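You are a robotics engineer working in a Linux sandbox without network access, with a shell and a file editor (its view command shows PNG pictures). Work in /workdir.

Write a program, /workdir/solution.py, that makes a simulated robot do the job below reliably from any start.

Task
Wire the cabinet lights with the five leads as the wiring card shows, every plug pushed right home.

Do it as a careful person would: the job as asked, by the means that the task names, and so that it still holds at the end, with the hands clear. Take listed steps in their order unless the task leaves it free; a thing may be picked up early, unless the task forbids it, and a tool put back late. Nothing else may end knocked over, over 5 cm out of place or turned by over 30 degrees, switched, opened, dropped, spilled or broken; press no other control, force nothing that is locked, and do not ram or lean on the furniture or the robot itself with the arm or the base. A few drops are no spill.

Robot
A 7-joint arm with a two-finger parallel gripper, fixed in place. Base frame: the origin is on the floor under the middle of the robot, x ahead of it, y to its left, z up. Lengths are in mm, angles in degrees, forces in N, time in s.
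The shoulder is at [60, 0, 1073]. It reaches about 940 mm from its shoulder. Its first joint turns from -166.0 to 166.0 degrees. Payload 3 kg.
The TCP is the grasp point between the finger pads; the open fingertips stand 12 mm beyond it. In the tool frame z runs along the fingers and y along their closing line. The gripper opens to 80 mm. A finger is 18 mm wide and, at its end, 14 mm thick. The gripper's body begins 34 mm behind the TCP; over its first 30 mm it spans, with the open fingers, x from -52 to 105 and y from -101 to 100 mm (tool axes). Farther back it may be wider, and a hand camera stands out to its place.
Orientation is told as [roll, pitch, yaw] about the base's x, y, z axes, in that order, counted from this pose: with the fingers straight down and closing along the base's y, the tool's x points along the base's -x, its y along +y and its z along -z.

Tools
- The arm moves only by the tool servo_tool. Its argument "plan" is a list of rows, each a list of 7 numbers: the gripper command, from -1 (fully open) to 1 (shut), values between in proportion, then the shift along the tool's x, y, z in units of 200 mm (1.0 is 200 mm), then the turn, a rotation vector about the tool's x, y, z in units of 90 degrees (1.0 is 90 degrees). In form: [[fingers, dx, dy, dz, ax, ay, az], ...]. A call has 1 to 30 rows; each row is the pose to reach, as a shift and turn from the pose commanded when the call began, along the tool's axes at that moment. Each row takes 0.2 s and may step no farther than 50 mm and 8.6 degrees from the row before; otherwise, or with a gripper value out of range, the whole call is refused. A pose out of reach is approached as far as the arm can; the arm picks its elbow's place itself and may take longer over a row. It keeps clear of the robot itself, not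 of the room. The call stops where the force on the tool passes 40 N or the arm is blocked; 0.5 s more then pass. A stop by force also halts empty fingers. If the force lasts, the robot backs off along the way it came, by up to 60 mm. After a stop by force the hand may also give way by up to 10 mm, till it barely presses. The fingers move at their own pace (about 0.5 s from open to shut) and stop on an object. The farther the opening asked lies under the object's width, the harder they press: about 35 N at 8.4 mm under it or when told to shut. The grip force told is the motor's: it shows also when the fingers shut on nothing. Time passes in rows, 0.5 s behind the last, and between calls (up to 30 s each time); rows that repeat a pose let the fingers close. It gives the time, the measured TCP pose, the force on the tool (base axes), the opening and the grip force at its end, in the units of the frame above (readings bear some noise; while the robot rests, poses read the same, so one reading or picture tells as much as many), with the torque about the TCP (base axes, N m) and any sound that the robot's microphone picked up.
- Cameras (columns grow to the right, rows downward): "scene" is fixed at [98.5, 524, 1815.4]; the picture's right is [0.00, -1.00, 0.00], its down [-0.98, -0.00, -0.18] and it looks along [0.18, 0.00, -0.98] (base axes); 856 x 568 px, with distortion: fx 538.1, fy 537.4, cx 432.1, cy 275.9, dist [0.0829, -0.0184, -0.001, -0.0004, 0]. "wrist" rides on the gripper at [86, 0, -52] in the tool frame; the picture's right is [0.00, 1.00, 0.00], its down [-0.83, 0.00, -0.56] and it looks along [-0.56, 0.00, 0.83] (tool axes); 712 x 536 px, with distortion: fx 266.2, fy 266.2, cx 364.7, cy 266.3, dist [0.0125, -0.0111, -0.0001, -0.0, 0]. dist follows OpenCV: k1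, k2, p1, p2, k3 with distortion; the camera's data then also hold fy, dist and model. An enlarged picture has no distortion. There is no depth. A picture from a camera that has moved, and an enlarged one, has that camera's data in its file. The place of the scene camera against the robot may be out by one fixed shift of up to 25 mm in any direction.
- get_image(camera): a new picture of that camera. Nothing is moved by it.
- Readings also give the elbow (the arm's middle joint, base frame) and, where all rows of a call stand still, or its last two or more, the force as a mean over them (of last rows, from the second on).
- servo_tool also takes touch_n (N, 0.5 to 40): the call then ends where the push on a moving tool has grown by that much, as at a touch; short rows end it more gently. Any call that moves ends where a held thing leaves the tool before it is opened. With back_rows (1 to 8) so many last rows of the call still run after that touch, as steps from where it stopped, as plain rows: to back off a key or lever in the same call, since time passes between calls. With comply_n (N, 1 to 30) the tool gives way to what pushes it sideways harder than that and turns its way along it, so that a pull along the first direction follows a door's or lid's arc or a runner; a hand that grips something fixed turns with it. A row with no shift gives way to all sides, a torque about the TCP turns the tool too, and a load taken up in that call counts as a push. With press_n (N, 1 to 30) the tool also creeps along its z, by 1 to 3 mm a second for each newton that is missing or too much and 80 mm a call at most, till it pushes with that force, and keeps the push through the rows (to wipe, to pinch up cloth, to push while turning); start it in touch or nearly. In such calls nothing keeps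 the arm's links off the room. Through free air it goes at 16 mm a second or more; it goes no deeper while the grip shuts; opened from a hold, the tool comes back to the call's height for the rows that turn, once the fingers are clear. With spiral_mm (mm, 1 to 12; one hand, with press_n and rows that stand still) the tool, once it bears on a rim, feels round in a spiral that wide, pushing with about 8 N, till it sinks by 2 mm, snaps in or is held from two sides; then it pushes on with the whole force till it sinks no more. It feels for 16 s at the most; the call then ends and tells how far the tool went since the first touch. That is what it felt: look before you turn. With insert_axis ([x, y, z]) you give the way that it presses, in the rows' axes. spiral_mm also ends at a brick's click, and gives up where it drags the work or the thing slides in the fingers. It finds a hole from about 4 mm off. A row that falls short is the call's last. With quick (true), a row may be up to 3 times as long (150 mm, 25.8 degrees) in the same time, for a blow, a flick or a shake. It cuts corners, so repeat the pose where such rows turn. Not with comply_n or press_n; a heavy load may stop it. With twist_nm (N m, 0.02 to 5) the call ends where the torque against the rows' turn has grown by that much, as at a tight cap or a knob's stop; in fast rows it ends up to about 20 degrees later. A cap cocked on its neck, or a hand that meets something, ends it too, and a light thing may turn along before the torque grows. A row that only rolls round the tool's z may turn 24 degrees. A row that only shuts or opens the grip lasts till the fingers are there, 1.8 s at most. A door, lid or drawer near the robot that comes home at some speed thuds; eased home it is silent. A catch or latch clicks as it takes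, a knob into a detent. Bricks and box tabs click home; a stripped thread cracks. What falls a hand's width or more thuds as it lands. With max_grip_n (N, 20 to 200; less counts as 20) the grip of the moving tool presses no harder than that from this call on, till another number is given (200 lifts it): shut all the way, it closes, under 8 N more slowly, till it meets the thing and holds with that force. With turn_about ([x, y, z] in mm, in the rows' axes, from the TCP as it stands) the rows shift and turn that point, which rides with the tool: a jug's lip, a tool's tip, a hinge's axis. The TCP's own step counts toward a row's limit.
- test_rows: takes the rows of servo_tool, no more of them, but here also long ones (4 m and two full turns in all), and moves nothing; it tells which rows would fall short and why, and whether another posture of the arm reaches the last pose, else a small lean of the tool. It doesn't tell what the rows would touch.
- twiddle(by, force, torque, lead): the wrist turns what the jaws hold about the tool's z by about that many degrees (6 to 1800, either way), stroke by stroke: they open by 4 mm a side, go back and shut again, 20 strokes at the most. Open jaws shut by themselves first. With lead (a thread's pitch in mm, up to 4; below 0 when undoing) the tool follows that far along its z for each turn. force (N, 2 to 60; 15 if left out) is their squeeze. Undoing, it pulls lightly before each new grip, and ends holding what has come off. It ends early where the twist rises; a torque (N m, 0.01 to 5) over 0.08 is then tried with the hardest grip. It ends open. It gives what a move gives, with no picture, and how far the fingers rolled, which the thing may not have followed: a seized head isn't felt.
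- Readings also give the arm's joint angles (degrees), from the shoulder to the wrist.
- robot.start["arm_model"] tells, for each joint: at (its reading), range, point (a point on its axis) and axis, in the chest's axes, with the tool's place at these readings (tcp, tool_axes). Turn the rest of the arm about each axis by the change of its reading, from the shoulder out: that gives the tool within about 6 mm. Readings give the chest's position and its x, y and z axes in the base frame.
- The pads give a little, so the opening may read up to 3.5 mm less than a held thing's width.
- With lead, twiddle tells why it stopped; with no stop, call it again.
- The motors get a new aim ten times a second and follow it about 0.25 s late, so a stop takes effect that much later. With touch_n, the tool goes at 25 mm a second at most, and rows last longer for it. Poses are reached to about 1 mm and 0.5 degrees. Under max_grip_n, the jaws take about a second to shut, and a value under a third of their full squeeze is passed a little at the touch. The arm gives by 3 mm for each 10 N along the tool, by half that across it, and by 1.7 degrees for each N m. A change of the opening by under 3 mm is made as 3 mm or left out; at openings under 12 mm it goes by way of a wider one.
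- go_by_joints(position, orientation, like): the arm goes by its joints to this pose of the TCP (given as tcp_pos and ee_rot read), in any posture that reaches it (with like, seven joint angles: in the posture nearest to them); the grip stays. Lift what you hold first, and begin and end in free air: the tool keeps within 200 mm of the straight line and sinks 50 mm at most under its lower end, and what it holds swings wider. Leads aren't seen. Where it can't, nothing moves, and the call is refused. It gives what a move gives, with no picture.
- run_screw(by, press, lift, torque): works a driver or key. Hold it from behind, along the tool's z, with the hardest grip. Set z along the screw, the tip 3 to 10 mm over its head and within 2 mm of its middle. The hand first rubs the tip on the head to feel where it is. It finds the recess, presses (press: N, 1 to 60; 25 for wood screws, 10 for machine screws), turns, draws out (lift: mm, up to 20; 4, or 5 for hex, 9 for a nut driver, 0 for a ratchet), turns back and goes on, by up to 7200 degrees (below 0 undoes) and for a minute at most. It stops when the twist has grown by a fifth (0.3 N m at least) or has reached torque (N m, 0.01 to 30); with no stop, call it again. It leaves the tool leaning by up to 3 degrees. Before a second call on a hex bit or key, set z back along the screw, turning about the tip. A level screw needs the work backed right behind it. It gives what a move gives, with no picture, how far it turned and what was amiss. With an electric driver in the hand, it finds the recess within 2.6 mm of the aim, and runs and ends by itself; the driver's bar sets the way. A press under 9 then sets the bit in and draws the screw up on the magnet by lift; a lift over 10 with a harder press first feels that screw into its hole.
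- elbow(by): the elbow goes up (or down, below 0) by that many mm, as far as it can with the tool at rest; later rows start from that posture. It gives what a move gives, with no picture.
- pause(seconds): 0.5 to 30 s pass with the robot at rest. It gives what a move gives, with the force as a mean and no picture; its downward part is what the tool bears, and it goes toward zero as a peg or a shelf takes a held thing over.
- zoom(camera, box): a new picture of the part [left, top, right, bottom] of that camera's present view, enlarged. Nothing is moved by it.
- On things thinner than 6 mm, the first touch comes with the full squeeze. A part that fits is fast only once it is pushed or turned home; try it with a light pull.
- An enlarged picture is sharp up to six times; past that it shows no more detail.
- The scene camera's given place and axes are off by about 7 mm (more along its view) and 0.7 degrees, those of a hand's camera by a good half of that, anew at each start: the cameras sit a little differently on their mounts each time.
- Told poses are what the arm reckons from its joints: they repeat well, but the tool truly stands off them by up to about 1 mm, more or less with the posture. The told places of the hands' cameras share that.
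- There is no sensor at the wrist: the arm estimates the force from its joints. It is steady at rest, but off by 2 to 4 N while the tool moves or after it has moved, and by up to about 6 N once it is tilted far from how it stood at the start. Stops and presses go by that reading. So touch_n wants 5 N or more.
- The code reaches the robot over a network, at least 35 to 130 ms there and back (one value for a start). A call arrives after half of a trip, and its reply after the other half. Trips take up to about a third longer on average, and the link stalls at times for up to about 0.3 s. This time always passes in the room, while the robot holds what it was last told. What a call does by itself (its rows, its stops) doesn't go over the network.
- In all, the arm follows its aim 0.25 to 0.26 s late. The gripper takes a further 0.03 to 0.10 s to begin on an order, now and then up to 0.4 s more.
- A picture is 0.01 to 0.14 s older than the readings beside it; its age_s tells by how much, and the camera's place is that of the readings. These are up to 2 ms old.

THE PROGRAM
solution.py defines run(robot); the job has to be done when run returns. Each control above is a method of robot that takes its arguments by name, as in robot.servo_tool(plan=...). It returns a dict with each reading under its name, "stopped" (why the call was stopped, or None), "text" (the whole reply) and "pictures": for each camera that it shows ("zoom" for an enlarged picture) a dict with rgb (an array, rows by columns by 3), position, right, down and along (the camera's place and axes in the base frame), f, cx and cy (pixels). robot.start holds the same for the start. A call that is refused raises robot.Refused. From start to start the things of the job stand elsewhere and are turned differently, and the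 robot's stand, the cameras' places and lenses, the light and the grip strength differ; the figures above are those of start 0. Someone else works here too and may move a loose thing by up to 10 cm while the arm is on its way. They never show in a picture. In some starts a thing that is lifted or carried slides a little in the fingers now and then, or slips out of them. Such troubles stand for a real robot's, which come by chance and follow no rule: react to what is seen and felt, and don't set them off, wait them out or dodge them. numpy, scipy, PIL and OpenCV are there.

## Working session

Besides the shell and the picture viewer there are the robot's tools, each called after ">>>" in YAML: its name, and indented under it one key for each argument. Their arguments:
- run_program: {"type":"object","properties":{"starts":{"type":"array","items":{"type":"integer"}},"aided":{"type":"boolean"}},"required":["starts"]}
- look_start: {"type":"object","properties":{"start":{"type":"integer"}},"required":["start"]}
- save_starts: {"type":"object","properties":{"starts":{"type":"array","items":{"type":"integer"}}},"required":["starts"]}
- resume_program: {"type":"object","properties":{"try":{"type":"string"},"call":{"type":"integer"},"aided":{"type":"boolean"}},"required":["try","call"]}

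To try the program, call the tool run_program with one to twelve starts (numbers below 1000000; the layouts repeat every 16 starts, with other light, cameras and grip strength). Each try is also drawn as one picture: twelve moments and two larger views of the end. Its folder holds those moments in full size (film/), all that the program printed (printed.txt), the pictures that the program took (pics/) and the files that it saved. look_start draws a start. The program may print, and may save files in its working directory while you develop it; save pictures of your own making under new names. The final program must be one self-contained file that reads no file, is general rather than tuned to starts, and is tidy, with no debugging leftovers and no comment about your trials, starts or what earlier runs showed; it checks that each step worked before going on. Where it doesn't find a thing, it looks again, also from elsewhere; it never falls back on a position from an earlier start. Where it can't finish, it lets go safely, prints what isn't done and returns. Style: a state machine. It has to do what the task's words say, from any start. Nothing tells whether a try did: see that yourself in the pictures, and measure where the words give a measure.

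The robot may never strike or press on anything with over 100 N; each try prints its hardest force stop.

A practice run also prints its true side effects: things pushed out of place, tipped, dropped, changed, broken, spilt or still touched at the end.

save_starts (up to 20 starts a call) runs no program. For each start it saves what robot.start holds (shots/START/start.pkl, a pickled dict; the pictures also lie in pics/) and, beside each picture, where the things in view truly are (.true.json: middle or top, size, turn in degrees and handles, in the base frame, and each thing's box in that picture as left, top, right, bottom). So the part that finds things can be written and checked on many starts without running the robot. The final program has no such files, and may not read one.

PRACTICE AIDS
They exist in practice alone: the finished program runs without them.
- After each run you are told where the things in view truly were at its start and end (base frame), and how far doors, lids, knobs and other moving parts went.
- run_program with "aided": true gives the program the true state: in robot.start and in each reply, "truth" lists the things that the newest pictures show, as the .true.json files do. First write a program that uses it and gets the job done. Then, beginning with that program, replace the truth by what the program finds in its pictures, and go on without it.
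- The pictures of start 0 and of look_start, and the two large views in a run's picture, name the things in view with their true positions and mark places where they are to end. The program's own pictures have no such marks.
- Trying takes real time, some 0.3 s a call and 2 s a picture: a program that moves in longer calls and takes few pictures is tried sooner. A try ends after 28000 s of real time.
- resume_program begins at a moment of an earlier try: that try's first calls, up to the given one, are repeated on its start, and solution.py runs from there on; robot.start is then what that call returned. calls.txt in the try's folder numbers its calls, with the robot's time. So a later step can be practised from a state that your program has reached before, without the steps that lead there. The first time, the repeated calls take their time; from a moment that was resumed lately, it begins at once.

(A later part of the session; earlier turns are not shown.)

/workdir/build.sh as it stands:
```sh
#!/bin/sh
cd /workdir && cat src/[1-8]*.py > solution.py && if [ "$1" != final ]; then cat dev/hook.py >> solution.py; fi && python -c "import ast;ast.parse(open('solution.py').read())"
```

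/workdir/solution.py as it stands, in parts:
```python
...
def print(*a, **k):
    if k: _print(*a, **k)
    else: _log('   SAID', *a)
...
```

```bash
cd /workdir && cp -r src dev/old/src_029 && cat src/30*.py src/40*.py
```

```text
# -------------------------------------------------------------------------------------- plugs

# A plug's frame: the origin is the middle of its body, x points out along the pin.
BODY_HALF = np.array([13.0, 7.0, 7.0])
PIN_TIP = np.array([23.0, 0.0, 0.0])
TAIL = np.array([-23.0, 0.0, 0.0])
CABLE_RADIUS = 1.7


def _rings(*rings):
    angles = np.arange(16) * np.pi / 8
    return np.concatenate([np.c_[np.full(16, x), r * np.cos(angles), r * np.sin(angles)] for x, r in rings])


def _rounded_box(half, radius):
    octant = np.array([unit(np.array(v, float)) for v in itertools.product(range(5), repeat=3) if sum(v) == 4])
    return np.concatenate([(half - radius + radius * octant) * sign for sign in itertools.product((-1, 1), repeat=3)])


BODY = _rounded_box(BODY_HALF, 2.9)
SLEEVE = _rings((-13.0, 4.5), (-23.0, 2.85))
PIN = _rings((13.0, 2.75), (21.5, 2.75), (23.0, 1.6))
STUB = _rings((-23.0, CABLE_RADIUS), (-29.0, CABLE_RADIUS))


class Plug:
    def __init__(self, colour, middle, axes, score=0.0, socket=None):
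        self.colour, self.middle, self.axes = colour, np.array(middle, float), axes
        self.score, self.socket = score, socket

    def point(self, local):
        return self.middle + np.asarray(local, float) @ self.axes.T

    @property
    def yaw(self):
        return heading(self.axes[:, 0])

    @property
    def dip(self):
        return -math.degrees(math.asin(np.clip(self.axes[2, 0], -1, 1)))

    @property
    def breadth(self):
        """How wide the body is from above; more than its side where it stands on an edge."""
        return np.ptp(self.point(BODY) @ level(self.yaw + 90.0))

    def moved(self, shift, spin):
        """Shifted, and turned about its middle; both are given in its own axes."""
        return Plug(self.colour, self.point(shift), self.axes @ turn(spin), self.score, self.socket)

    def same_as(self, other, within=5.0):
        return (self.colour == other.colour and np.linalg.norm(self.middle - other.middle) < within
                and self.axes[:, 0] @ other.axes[:, 0] > 0.9)


def strength(rgb, colour):
    """A measure that is high on a lead of this colour and drops at its edge."""
    red, green, blue = np.moveaxis(rgb.astype(np.float32), -1, 0)
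    if colour == 'red':
        return (red - green) / (red + green + 25)
    if colour == 'blue':
        return (blue - red) / (blue + red + 25)
    return np.log((red + green + blue + 3 * np.minimum(np.minimum(red, green), blue)) / 6 + 12)


def paint(mask, pixels, value=1):
    """Fills the convex hull of the pixels."""
    hull = cv2.convexHull(np.round(np.clip(pixels, -2e4, 2e4) * 16).astype(np.int32))
    cv2.fillConvexPoly(mask, hull, value, shift=4)
    return mask


def disc(radius):
    return cv2.getStructuringElement(cv2.MORPH_ELLIPSE, (2 * round(radius) + 1,) * 2)


def outline(view, plug, spacing=0.8):
    """Points of the plug, in its own frame, that make its outline in a view, with the outward normals."""
    scale = view.mm_per_pixel(plug.middle)
    hulls = []
    for part in (BODY, SLEEVE, PIN, STUB):
        pixels = view.project(plug.point(part))
        order = cv2.convexHull(pixels.astype(np.float32), returnPoints=False)[:, 0]
        sides = np.roll(pixels[order], -1, 0) - pixels[order]
        lengths = np.linalg.norm(sides, axis=1) + 1e-9
        hulls.append((part[order], pixels[order], np.c_[sides[:, 1], -sides[:, 0]] / lengths[:, None], lengths))
    points, normals = [], []
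    for k, (corners, pixels, outward, lengths) in enumerate(hulls[:2]):
        ends = np.r_[0, np.cumsum(lengths)]
        at = np.arange(spacing / 2, ends[-1] * scale, spacing) / scale
        side = np.minimum(np.searchsorted(ends, at) - 1, len(lengths) - 1)
        share = ((at - ends[side]) / lengths[side])[:, None]
        following = (side + 1) % len(lengths)
        here = pixels[side] + share * (pixels[following] - pixels[side])
        free = np.ones(len(at), bool)
        for j, (_, others, their_outward, _) in enumerate(hulls):
            if j != k and (j != 2 or plug.colour == 'white'):
                free &= np.max(((here[:, None] - others) * their_outward).sum(2), axis=1) * scale > 0.4
        points.append((corners[side] + share * (corners[following] - corners[side]))[free])
        normals.append(outward[side][free])
    return np.concatenate(points), np.concatenate(normals)


class Edges:
    """The slopes of one colour's strength in a view. Shaded, a white plug may be darker than the table at its tail."""

    def __init__(self, view, colour, near, shaded=False):
        self.view = view
        self.reversed = 0.7 if shaded and colour == 'white' else 0.0
        self.scale = view.mm_per_pixel(near)
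        image = strength(cv2.GaussianBlur(view.rgb.astype(np.float32), (0, 0), max(0.7, 0.12 / self.scale)), colour)
        self.image = image.astype(np.float32)
        self.full = 0.16 if colour != 'white' else 0.1 if shaded else 0.2

    def drop(self, pixels, normals, across=0.35):
        """How much the strength drops outward over these pixels; 1 is a clear edge."""
        half = normals * max(across / self.scale, 1.2)
        inner, outer = (cv2.remap(self.image, *np.moveaxis((pixels + side * half).astype(np.float32), -1, 0),
                                  cv2.INTER_LINEAR, borderMode=cv2.BORDER_REPLICATE) for side in (-1, 1))
        return (inner - outer) / self.full * self.view.inside(pixels, 3)

    def find(self, pixels, normals, reach):
        """For each pixel the best edge along its normal: how many mm out, and how clear it is."""
        offsets = np.linspace(-reach, reach, 61)
        drops = self.drop(pixels[:, None] + normals[:, None] * (offsets / self.scale)[:, None], normals[:, None])
        clear = np.maximum(drops, -self.reversed * (normals[:, 1:] < 0.5) * drops)
        best = np.argmax(clear / (1 + 0.35 * clear) * np.exp(-0.7 * (offsets / reach) ** 2), axis=1)
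        return offsets[best], np.minimum(clear[np.arange(len(best)), best], 1)


def fit_plug(edges, plug, spread, reaches, shown=None):
    """Moves a plug until its outline lies on the edges in the views.

    spread tells how far it may be off: mm along its axes and degrees about them. shown picks the
    outline's points that nothing hides. The score is the share of the outline that lies on an edge.
    """
    x = np.zeros(6)
    spread = np.array(spread, float)
    for reach in reaches:
        now = plug.moved(x[:3], x[3:])
        slopes, misses, weights = [], [], []
        for edge in edges:
            points, normals = outline(edge.view, now)
            keep = edge.view.inside(edge.view.project(now.point(points)), 3)
            if shown is not None:
                keep &= shown(now.point(points))
            if keep.sum() < 8:
                continue
            points, normals = points[keep], normals[keep]
            pixels = edge.view.project(now.point(points))
            miss, clear = edge.find(pixels, normals, reach)
            nudged = [plug.moved(*np.split(x + 0.05 * change, 2)).point(points) for change in np.eye(6)]
            slopes.append(((edge.view.project(np.array(nudged)) - pixels) * normals).sum(2).T * edge.scale / 0.05)
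            misses.append(miss)
            weights.append(clear)
        if not slopes:
            return Plug(plug.colour, plug.middle, plug.axes, 0.0)
        slopes, misses, weights = np.concatenate(slopes), np.concatenate(misses), np.concatenate(weights)
        change = np.zeros(6)
        for _ in range(6):
            left = misses - slopes @ change
            trust = weights / (1 + (left / (0.22 * reach)) ** 2) ** 2 / 0.3 ** 2
            change = np.linalg.solve((slopes.T * trust) @ slopes + np.diag(spread ** -2),
                                     (slopes.T * trust) @ misses - x / spread ** 2)
        x += change
    fitted = plug.moved(x[:3], x[3:])
    fitted.score = float(np.mean(weights * (abs(misses - slopes @ change) < 0.35)))
    return fitted


def fit_loose(edges, plug):
    """A loose plug as ever closer views show it: flat on the table, unless it fits clearly better raised or rolled."""
    reaches = (2.5, 2, 1.5, 1, 0.7)
    flat = fit_plug(edges[-1:], plug, (3, 3, 0.05, 0.5, 0.3, 6), reaches)
    free = fit_plug(edges[:1], plug, (2, 2, 2, 8, 6, 6), reaches)
    free = fit_plug(edges, free, (3, 3, 4, 15, 10, 6), reaches)
    free.score = fit_plug(edges[-1:], free, (1, 1, 1, 3, 3, 3), (0.7,)).score
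    return free if free.score > flat.score + 0.08 and free.middle[2] > plug.middle[2] - 3.0 else flat


class Map:
    """Views from one place, levelled into one picture of the table, with each colour's leads as 0 to 1."""

    def __init__(self, views, board, low, high, step):
        self.board, self.step = board, step
        xs, ys = np.arange(low[0], high[0], step), np.arange(high[1], low[1], -step)
        grid = plane_grid(board.world([0, 0, TABLE_Z + 2.0]), board.axes[:, 0], board.axes[:, 1], xs, ys)
        eye = board.local(views[0].eye)
        rgb = np.zeros(grid.shape, np.float32)
        self.view = View(dict(rgb=rgb, position=views[0].eye, right=board.axes[:, 0], down=-board.axes[:, 1], along=-UP,
                              f=(views[0].eye[2] - grid[0, 0, 2]) / step,
                              cx=(eye[0] - low[0]) / step, cy=(high[1] - eye[1]) / step))
        covered = np.zeros(grid.shape[:2], np.uint8)
        for box in [BOARD_BOX] + MODULE_BOXES:
            paint(covered, self.view.project(board.world(box_corners(box))))
        covered = ndimage.binary_dilation(covered, iterations=max(1, round(1.5 / step)))
        self.leads = {colour: np.zeros(covered.shape, np.float32) for colour in ('red', 'blue', 'white')}
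        self.ridges = np.zeros(covered.shape, np.float32)
        depth = np.zeros(covered.shape)
        for view in views:
            colours, seen = view.resample(grid)
            seen &= ~self._behind_fingers(view, grid)
            inward = ndimage.distance_transform_edt(np.pad(seen, 1))[1:-1, 1:-1]
            use, depth = inward > depth, np.maximum(inward, depth)
            if not (seen & ~covered).any():
                continue
            colours = cv2.GaussianBlur(colours, (0, 0), 0.6)
            rgb[use] = colours[use]
            above = {colour: self._above_table(strength(colours, colour), seen & ~covered) for colour in self.leads}
            for colour in ('red', 'blue'):
                self.leads[colour][use] = np.clip((above[colour] - 0.06) / 0.2, 0, 1)[use]
            self.leads['white'][use] = np.clip((above['white'] - 0.03) / 0.22, 0, 1)[use]
            thin = cv2.morphologyEx(above['white'], cv2.MORPH_TOPHAT, disc(4.0 / step))
            self.ridges[use] = np.clip((thin - 0.06) / 0.22, 0, 1)[use]
        self.hidden = covered | (depth == 0)
        for image in (self.leads['white'], self.ridges):
            image *= 1 - np.maximum(self.leads['red'], self.leads['blue'])
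        for image in (*self.leads.values(), self.ridges):
            image[self.hidden] = 0

    @staticmethod
    def _behind_fingers(view, grid):
        c = (grid - view.eye) @ view.axes.T
        return c[..., 1] > 0.30 * c[..., 2]

    def _above_table(self, image, table):
        """The image less its local median over the open table."""
        skip = max(1, round(2.0 / self.step))
        coarse, known = image[::skip, ::skip], table[::skip, ::skip]
        middle = float(np.median(image[table]))
        coarse = np.clip((coarse - middle) * 128 + 128.5, 0, 255).astype(np.uint8)
        rough = cv2.medianBlur(np.where(known, coarse, 128).astype(np.uint8), 27)
        nearest = ndimage.distance_transform_edt(~known, return_distances=False, return_indices=True)
        ground = cv2.medianBlur(np.where(known, coarse, rough[tuple(nearest)]), 27).astype(np.float32)
        return image - middle - (cv2.resize(ground, image.shape[::-1], interpolation=cv2.INTER_LINEAR) - 128) / 128

    def place(self, pixels, height):
        rays = self.view.rays(pixels)
        return self.view.eye + rays * ((height - self.view.eye[2]) / rays[..., 2])[..., None]

    def shape_of(self, plug, parts=(BODY, SLEEVE, PIN)):
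        mask = np.zeros(self.hidden.shape, np.uint8)
        for part in parts:
            paint(mask, self.view.project(plug.point(part)))
        return mask > 0

    def shows(self, plug):
        """Whether the map has the plug's colour where the plug should be, or can't tell."""
        shape = self.shape_of(plug, (BODY, SLEEVE)) & ~self.hidden
        return not shape.any() or self.leads[plug.colour][shape].mean() > 0.4

    def _template(self, plug, centre, half):
        """What the map should show of a plug about the pixel centre, and how much each pixel counts."""
        def drawn(*parts):
            mask = np.zeros((6 * half + 3,) * 2, np.uint8)
            for part in parts:
                paint(mask, (self.view.project(plug.point(part)) - centre + half) * 3 + 1, 255)
            return cv2.resize(mask, (2 * half + 1,) * 2, interpolation=cv2.INTER_AREA).astype(np.float32) / 255

        solid, pin = drawn(BODY, SLEEVE, STUB), drawn(PIN)
        body = drawn(BODY)
        near = ndimage.distance_transform_edt(np.maximum(drawn(BODY, SLEEVE), pin) < 0.5) * self.step < 4.0
        weight = (near | (solid > 0.5)) * (1.6 - 0.9 * body) * np.where(solid > 0.1, 1.0, 0.6)
        if plug.colour == 'white':
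            solid = np.maximum(solid, 0.35 * pin)
        return solid, (weight / weight.sum()).astype(np.float32)

    def _match(self, colour, seed, yaws):
        """For each heading, the plug near the pixel seed that fits the map best."""
        half, slack = round(44 / self.step), round(10 / self.step)
        size = 2 * (half + slack) + 1
        image = cv2.getRectSubPix(self.leads[colour], (size, size), seed)
        shown = cv2.getRectSubPix((~self.hidden).astype(np.float32), (size, size), seed)
        height = self.board.table + BODY_HALF[2]
        centre = np.array(seed)
        plugs = []
        for yaw in yaws:
            wanted, weight = self._template(Plug(colour, self.place(centre, height), frame(yaw)), centre, half)

            def total(values, kernel):
                return cv2.matchTemplate(values, kernel, cv2.TM_CCORR)

            misfit = (total(image * image, weight) - 2 * total(image, weight * wanted)
                      + total(shown, weight * wanted ** 2) + 0.25 * total(1 - shown, weight))
            row, col = np.unravel_index(misfit.argmin(), misfit.shape)
            plugs.append(Plug(colour, self.place(centre + [col - slack, row - slack], height), frame(yaw),
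                              1 - float(misfit[row, col]) / 0.3))
        return plugs

    def plugs(self, colour, known=(), most=8):
        """The plugs lying about, each as its two best readings: one for either way round."""
        mask = self.leads[colour] > 0.5
        for plug in known:
            mask &= ~ndimage.binary_dilation(self.shape_of(plug), iterations=round(2 / self.step))
        mask = ndimage.binary_closing(mask, iterations=max(1, round(1 / self.step)))
        found = []
        for _ in range(most + 6):
            depth = ndimage.distance_transform_edt(mask) * self.step
            if depth.max() < 4.5 or len(found) == most:
                break
            row, col = np.unravel_index(cv2.GaussianBlur(depth, (0, 0), 1.5 / self.step).argmax(), depth.shape)
            seed = (float(col), float(row))
            best = max(self._match(colour, seed, range(0, 360, 15)), key=lambda plug: plug.score)
            seed = tuple(self.view.project(best.middle))
            pair = sorted((max(self._match(colour, seed, best.yaw + flip + np.arange(-12, 13, 4)), key=lambda plug: plug.score)
                           for flip in (0, 180)), key=lambda plug: -plug.score)
            shape = self.shape_of(pair[0], (BODY,))
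            if pair[0].score > 0.35 and (mask & shape).sum() > 0.5 * shape.sum():
                found.append(pair)
                mask &= ~ndimage.binary_dilation(self.shape_of(pair[0]), iterations=max(1, round(1 / self.step)))
            mask[np.hypot(*np.ogrid[-row:mask.shape[0] - row, -col:mask.shape[1] - col]) * self.step < 5] = False
        return found



# -------------------------------------------------------------------------------------- leads

CABLE_LENGTH = {'red': 172.0, 'blue': 172.0, 'white': 318.0}
STRIDE = 3.0  # between the points of a cable
CLEAR = 25.0  # a way that costs less is surely a cable's
LOST = 90.0   # a way that costs this much is not


def crossings(lines):
    """For each line of points, which of its pieces cross which later ones."""
    start, piece = lines[:, :-1], np.diff(lines, axis=1)

    def side(points):
        offset = points[:, None] - start[:, :, None]
        return piece[:, :, None, 0] * offset[..., 1] - piece[:, :, None, 1] * offset[..., 0]

    straddles = side(start) * side(start + piece) < -1e-6
    return np.triu(straddles & straddles.transpose(0, 2, 1), 2)


def uncrossed(way):
    """Where the two legs of a loop meet at a slight angle, they are taken to touch rather than to cross."""
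    found = np.argwhere(crossings(way[None])[0])
    if len(found) % 2:
        i, j = found[0]
        if unit(way[i + 1] - way[i]) @ unit(way[j + 1] - way[j]) < -0.6:
            return np.vstack([way[:i + 1], way[j:i:-1], way[j + 1:]])
    return way


class Lead:
    """Two plugs and the cable from the first to the second."""

    def __init__(self, plugs, cable, cost):
        self.plugs, self.cable, self.cost = plugs, cable, cost
        self.colour = plugs[0].colour

    @classmethod
    def on_map(cls, chart, plugs, pixels, cost):
        """The cable lies on the table, but for where it hangs from a seated plug."""
        if not any(plug.socket for plug in plugs):
            pixels = uncrossed(pixels)
        along = STRIDE * np.arange(len(pixels))
        raised = np.max([ramp(way, 130, 15) * bool(plug.socket) for plug, way in zip(plugs, (along, along[::-1]))], axis=0)
        return cls(plugs, chart.place(pixels, chart.board.table + 2.0 - raised * (TABLE_Z + 2.0)), cost)

    @property
    def loose(self):
        return [plug for plug in self.plugs if plug.socket is None]

    def other(self, plug):
        return self.plugs[plug is self.plugs[0]]

    def cable_from(self, plug):
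        return self.cable if plug is self.plugs[0] else self.cable[::-1]


def trace(chart, gaps, start, ends):
    """Follows the cable from a plug's tail. For each end: the cost and the pixels; under None, the best way of all."""
    length = CABLE_LENGTH[start.colour]

    def tail_of(plug):
        tail, beyond = chart.view.project(plug.point([TAIL, 1.2 * TAIL]))
        return tail, math.atan2(*(beyond - tail)[::-1])

    tails = [tail_of(plug) for plug in ends]
    tail, angle = tail_of(start)
    offsets = np.array(list(itertools.product((-3.0, 0.0, 3.0), repeat=2))) / chart.step
    points, angles, costs = tail + offsets, np.full(9, angle), 0.2 * (offsets ** 2).sum(1) * chart.step ** 2 / 9
    bends = np.radians([-45, -30, -20, -13, -8, -4, 0, 4, 8, 13, 20, 30, 45])
    bend_costs = 0.9 * np.log1p((bends / np.radians(20)) ** 2)
    history, best = [], {}
    for count in range(1, int(1.25 * length / STRIDE)):
        parents = np.repeat(np.arange(len(points)), len(bends))
        angles = angles[parents] + np.tile(bends, len(points))
        costs = costs[parents] + np.tile(bend_costs, len(points))
        points = points[parents] + np.c_[np.cos(angles), np.sin(angles)] * STRIDE / chart.step
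        costs = costs + ndimage.map_coordinates(gaps, points.T[::-1], order=1, cval=1.0)
        order = np.argsort(costs)
        cells = (np.round(points[order] * chart.step / 1.5).astype(np.int64) @ [1, 4096]) * 64 + np.round(angles[order] / 0.2).astype(int) % 32
        keep = order[np.sort(np.unique(cells, return_index=True)[1])[:700]]
        points, angles, costs = points[keep], angles[keep], costs[keep]
        history.append((points, parents[keep]))
        stretch = count * STRIDE / length - 1
        for k, (tail, angle) in enumerate(tails):
            total = (costs + ((points - tail) ** 2).sum(1) * chart.step ** 2 / 8 + 3 * (1 + np.cos(angles - angle))
                     + (stretch / (0.04 if stretch > 0 else 0.07)) ** 2)
            if total.min() < best.get(k, (math.inf,))[0]:
                best[k] = (float(total.min()), count, int(total.argmin()))
        if stretch < -0.1:
            best[None] = (float(costs[0]), count, 0)
    ways = {}
    for k, (cost, count, index) in best.items():
        way = []
        for points, parents in history[count - 1::-1]:
            way.append(points[index])
            index = parents[index]
        ways[k] = (cost, np.array(way[::-1]))
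    return ways


def pairings(items):
    """Every way to split the items into pairs, with one left over if their number is odd."""
    if len(items) < 2:
        yield []
        return
    if len(items) % 2:
        for item in items:
            yield from pairings([other for other in items if other != item])
        return
    for other in items[1:]:
        for rest in pairings([item for item in items[1:] if item != other]):
            yield [(items[0], other)] + rest


def likely_pair(a, b, earlier):
    """By how much two plugs are taken for one lead's because they were so before."""
    if a.socket and b.socket == mate(a.socket):
        return 45.0
    return 8.0 * any(a.same_as(p) and b.same_as(q) for lead in earlier for p, q in (lead.plugs, lead.plugs[::-1]))


def link_plugs(chart, gaps, groups, earlier, whole):
    """The leads among plugs of one colour; a group holds one plug's readings. whole tells that no plug is missing."""
    leads = []
    plugs = [(k, plug, 25 * (options[0].score - plug.score)) for k, options in enumerate(groups)
             for plug in options if plug.score > options[0].score - 0.25]
    # Leads that lie as before come first, and are then taken out so that no other way follows their cables.
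    for (k, a, _), (j, b, _) in itertools.combinations(plugs, 2):
        if k != j and likely_pair(a, b, earlier) and {k, j} <= {entry[0] for entry in plugs}:
            cost, pixels = trace(chart, gaps, a, [b])[0]
            if cost < CLEAR:
                leads.append(Lead.on_map(chart, (a, b), pixels, cost))
                plugs = [entry for entry in plugs if entry[0] not in (k, j)]
                line = cv2.polylines(np.zeros(gaps.shape, np.uint8), [np.round(pixels).astype(np.int32)], False, 1, round(6 / chart.step))
                gaps = np.maximum(gaps, 0.7 * line)
    links, open_ends = {}, {}
    for k, plug, doubt in plugs:
        ends = [entry for entry in plugs if entry[0] != k]
        ways = trace(chart, gaps, plug, [entry[1] for entry in ends])
        open_ends.setdefault(k, ways[None][1])
        for index, (j, other, their_doubt) in enumerate(ends):
            lead = Lead.on_map(chart, (plug, other), ways[index][1], ways[index][0] + doubt + their_doubt)
            links.setdefault((min(k, j), max(k, j)), []).append((min(lead.cost, LOST) - likely_pair(plug, other, earlier), lead))
    links = {pair: min(options, key=lambda option: option[0]) for pair, options in links.items()}
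    for pair in min(pairings(list(open_ends)), key=lambda pairs: sum(links[pair][0] for pair in pairs)):
        cost, lead = links[pair]
        ends = [groups[k][0] for k in pair]
        if lead.cost >= LOST:
            halves = [open_ends[k][:round(CABLE_LENGTH[lead.colour] / STRIDE / 2)] for k in pair]
            lead = Lead.on_map(chart, ends, np.vstack([halves[0], halves[1][::-1]]), LOST - 1.0)
        if cost < LOST or (whole and len(links) == 1 and min(plug.score for plug in ends) > 0.6):
            leads.append(lead)
            for k in pair:
                del open_ends[k]
    for k, pixels in open_ends.items():
        before, end = chart.place(pixels[[-4, -1]], chart.board.table + BODY_HALF[2])
        axes = frame(heading(end - before))
        leads.append(Lead.on_map(chart, (groups[k][0], Plug(groups[k][0].colour, end - axes @ TAIL, axes)), pixels, LOST))
    return leads


def find_leads(chart, seated, earlier):
    """The leads that the map shows. Where a cable leads to no plug, one with a score of 0 stands in."""
    counts, readings = collections.Counter(colour for colour, *_ in WIRING), {}
    for colour, count in counts.items():
        mine = [plug for plug in seated if plug.colour == colour]
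        missing = 2 * count - len(mine)
        loose = sorted(chart.plugs(colour, seated, missing + 2) if missing else [], key=lambda pair: -pair[0].score)
        readings[colour] = [[plug] for plug in mine] + loose[:missing]
    bodies = np.zeros(chart.hidden.shape, bool)
    for options in itertools.chain(*readings.values()):
        bodies |= chart.shape_of(options[0], (BODY,))
    leads = []
    for colour, groups in readings.items():
        others = np.max([lead for name, lead in chart.leads.items() if name != colour], axis=0)
        cables = np.maximum(chart.leads[colour], 0.8 * chart.ridges * (colour == 'white'))
        gaps = 1.6 * (1 - np.clip(cv2.GaussianBlur(cables, (0, 0), 0.8 / chart.step) / 0.85, 0, 1))
        gaps = np.where(chart.hidden | bodies, 0.6, np.minimum(gaps, 1.6 - cv2.dilate(others, np.ones((3, 3)))))
        leads += link_plugs(chart, gaps, groups, earlier, len(groups) == 2 * counts[colour])
    return leads
```

```bash
cd /workdir && ./build.sh final && wc solution.py && (python -m pyflakes solution.py 2>&1 | head); python - <<'E'
import ast,re,collections
src=open('/workdir/solution.py').read()
t=ast.parse(src)
defs=[]
for n in ast.walk(t):
    if isinstance(n,(ast.FunctionDef,ast.ClassDef)): defs.append(n.name)
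for n in t.body:
    if isinstance(n,ast.Assign):
        for x in ast.walk(n.targets[0]):
            if isinstance(x,ast.Name): defs.append(x.id)
    if isinstance(n,(ast.Import,ast.ImportFrom)):
        defs+= [a.asname or a.name for a in n.names]
for n in ast.walk(t):
    if isinstance(n,ast.Attribute) and isinstance(n.ctx,ast.Store): defs.append(n.attr)
for d in sorted(set(defs)):
    c=len(re.findall(r'\b'+d+r'\b',src))
    if c<2: print('unused',d)
print('longest line',max(len(l) for l in src.split('\n')))
print([l for l in src.split('\n') if re.search(r'open\(|pickle|truth|trial[^.= ]|start [0-9]|debug|TODO',l)])
E
grep -n "print(" solution.py
```

```text
  1982  11995 100955 solution.py
python3.13: No module named pyflakes
longest line 143
[]
1569:                print(f'{state.__name__}: {trouble}')
1971:                print(f'not done: {name} has no plug')
1973:                print(f'not done: {name} has the wrong lead')
1975:                print(f'not done: the plug in {name} is not home')
```

```bash
cd /workdir/dev && cat cards.py; ls ../shots | tr '\n' ' '; ls ../runs/029_start193010 ../runs/029_start193010/pics | tail -150 | tr '\n' ' '; cat lib.py
```

```text
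from lib import *
ims=[]
for k in list(range(16))+[16,21,27,35]:
    v=View(loadpic(f'/workdir/shots/{k}/pics/000_scene.png')); b,_=spot_board(v)
    g=plane_grid(b.world([0,0,20]),b.axes[:,0],b.axes[:,1],np.arange(-250,750,2.1),np.arange(420,-20,-2.1))
    crop=np.clip(v.resample(g)[0],0,255).astype(np.uint8)[...,::-1].copy()
    cv2.putText(crop,str(k),(5,25),0,0.8,(0,255,255),2); ims.append(crop)
cv2.imwrite('a.png',tile(ims,4,1.0))
0 1 10 1017 103 11 1118 119 12 1219 13 1320 135 14 1421 15 1522 16 1623 17 1724 18 1825 19 1926 2 20 200 201 202 2027 203 204 205 206 207 208 209 21 2128 22 2229 23 24 25 26 27 28 29 3 30 30310 31 310 31411 32512 33613 34714 35 35815 36916 37017 38118 39 39219 4 40 411 41320 41421 41522 41623 41724 41825 41926 42027 42128 42229 45 47 5 512 55 6 613 7 7015 7031 71 714 8 815 87 9 916 170_zoom.json 170_zoom.png 176_zoom.json 176_zoom.png 181_zoom.json 181_zoom.png 189_zoom.json 189_zoom.png 192_zoom.json 192_zoom.png 193_zoom.json 193_zoom.png 196_zoom.json 196_zoom.png 199_zoom.json 199_zoom.png 205_zoom.json 205_zoom.png 212_zoom.json 212_zoom.png 215_zoom.json 215_zoom.png 216_zoom.json 216_zoom.png 220_zoom.json 220_zoom.png 230_zoom.json 230_zoom.png 231_zoom.json 231_zoom.png 234_zoom.json 234_zoom.png 236_zoom.json 236_zoom.png 248_zoom.json 248_zoom.png 249_zoom.json 249_zoom.png 252_zoom.json 252_zoom.png 268_zoom.json 268_zoom.png 269_zoom.json 269_zoom.png 272_zoom.json 272_zoom.png 275_zoom.json 275_zoom.png 280_zoom.json 280_zoom.png 288_zoom.json 288_zoom.png 292_zoom.json 292_zoom.png 293_zoom.json 293_zoom.png 298_zoom.json 298_zoom.png 300_zoom.json 300_zoom.png 306_zoom.json 306_zoom.png 314_zoom.json 314_zoom.png 317_zoom.json 317_zoom.png 318_zoom.json 318_zoom.png 321_zoom.json 321_zoom.png 323_zoom.json 323_zoom.png 335_zoom.json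 335_zoom.png 336_zoom.json 336_zoom.png 339_zoom.json 339_zoom.png 341_zoom.json 341_zoom.png 347_zoom.json 347_zoom.png 354_zoom.json 354_zoom.png 358_zoom.json 358_zoom.png 359_zoom.json 359_zoom.png 362_zoom.json 362_zoom.png 364_zoom.json 364_zoom.png 371_zoom.json 371_zoom.png 378_zoom.json 378_zoom.png 381_zoom.json 381_zoom.png 382_zoom.json 382_zoom.png 386_zoom.json 386_zoom.png 388_zoom.json 388_zoom.png 399_zoom.json 399_zoom.png 400_zoom.json 400_zoom.png 403_zoom.json 403_zoom.png 405_zoom.json 405_zoom.png 409_zoom.json 409_zoom.png 410_zoom.json 410_zoom.png 413_zoom.json 413_zoom.png 416_zoom.json 416_zoom.png 417_zoom.json 417_zoom.png 421_zoom.json 421_zoom.png 431_zoom.json 431_zoom.png 432_zoom.json 432_zoom.png 435_zoom.json 435_zoom.png 437_zoom.json 437_zoom.png 442_zoom.json 442_zoom.png 449_zoom.json 449_zoom.png 453_zoom.json 453_zoom.png 454_zoom.json 454_zoom.png 457_zoom.json 457_zoom.png 460_zoom.json 460_zoom.png 463_zoom.json 463_zoom.png 466_zoom.json 466_zoom.png 469_zoom.json 469_zoom.png import sys, json, glob, pickle, os, time
exec(''.join(open(f).read() for f in sorted(glob.glob('/workdir/src/[1-8]*.py'))))
def loadpic(path):
    path=path.replace('.png','').replace('.json','')
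    d=json.load(open(path+'.json')); d['rgb']=cv2.imread(path+'.png')[...,::-1].copy()
    return d
def draw(chart,leads,strays=(),base=None):
    im=np.clip(chart.view.rgb if base is None else base,0,255).astype(np.uint8)[...,::-1].copy()
    cols=[(0,255,0),(0,200,255),(255,0,255),(255,255,0),(0,0,255),(255,128,0)]
    for k,l in enumerate(leads):
        c=cols[k%6]
        if l.cable is not None: cv2.polylines(im,[np.round(chart.view.project(l.cable)).astype(np.int32)],False,c,1)
        for p in l.plugs:
            a,b=np.round(chart.view.project(p.point([[0,0,0],[30,0,0]]))).astype(int)
            cv2.arrowedLine(im,tuple(a),tuple(b),c,1,tipLength=0.25)
        if l.cable is not None: cv2.putText(im,'%d/%d'%(l.cost,3*len(l.cable)),tuple(np.round(chart.view.project(l.cable[len(l.cable)//2])).astype(int)),0,0.4,c,1)
    for p in strays:
        a,b=np.round(chart.view.project(p.point([[0,0,0],[30,0,0]]))).astype(int)
        cv2.arrowedLine(im,tuple(a),tuple(b),(0,0,0),2,tipLength=0.25)
    return im
def overlay(view,plug,pin=True):
    im=view.rgb[...,::-1].astype(np.uint8).copy()
    pts,_=outline(view,plug)
    for q in view.project(plug.point(pts)): cv2.circle(im,(int(round(q[0]*16)),int(round(q[1]*16))),20,(0,255,0),-1,shift=4)
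    h=cv2.convexHull(np.round(view.project(plug.point(PIN))).astype(np.int32)); cv2.polylines(im,[h],True,(0,255,255),1)
    return im
def tile(ims,cols,scale=1.0):
    h=max(i.shape[0] for i in ims); w=max(i.shape[1] for i in ims); rows=(len(ims)+cols-1)//cols
    S=np.zeros((rows*h,cols*w,3),np.uint8)
    for k,i in enumerate(ims): S[k//cols*h:k//cols*h+i.shape[0],k%cols*w:k%cols*w+i.shape[1]]=i
    return cv2.resize(S,None,fx=scale,fy=scale,interpolation=cv2.INTER_AREA)
def load(path):
    d=pickle.load(open(path,'rb')); d['board']=Board(*d['board'])
    for p in d['pics']: p['rgb']=cv2.imdecode(p['rgb'],1)
    d['views']=[View(p,d['fix']) for p in d['pics']]
    d['pose']=Pose(**d['pose'])
    return d
def P(v): return v and Plug(**v)
def leads_of(s): return [Lead([P(p) for p in pl],c,k) for pl,c,k in s['leads']]
```

```bash
cd /workdir/dev && timeout 550 python cards.py && cd .. && ./build.sh final && md5sum solution.py && cp solution.py dev/old/final_030.py
```

```text
34359008d7e5afc5a3f6dd37ed4cb7bf  solution.py
```

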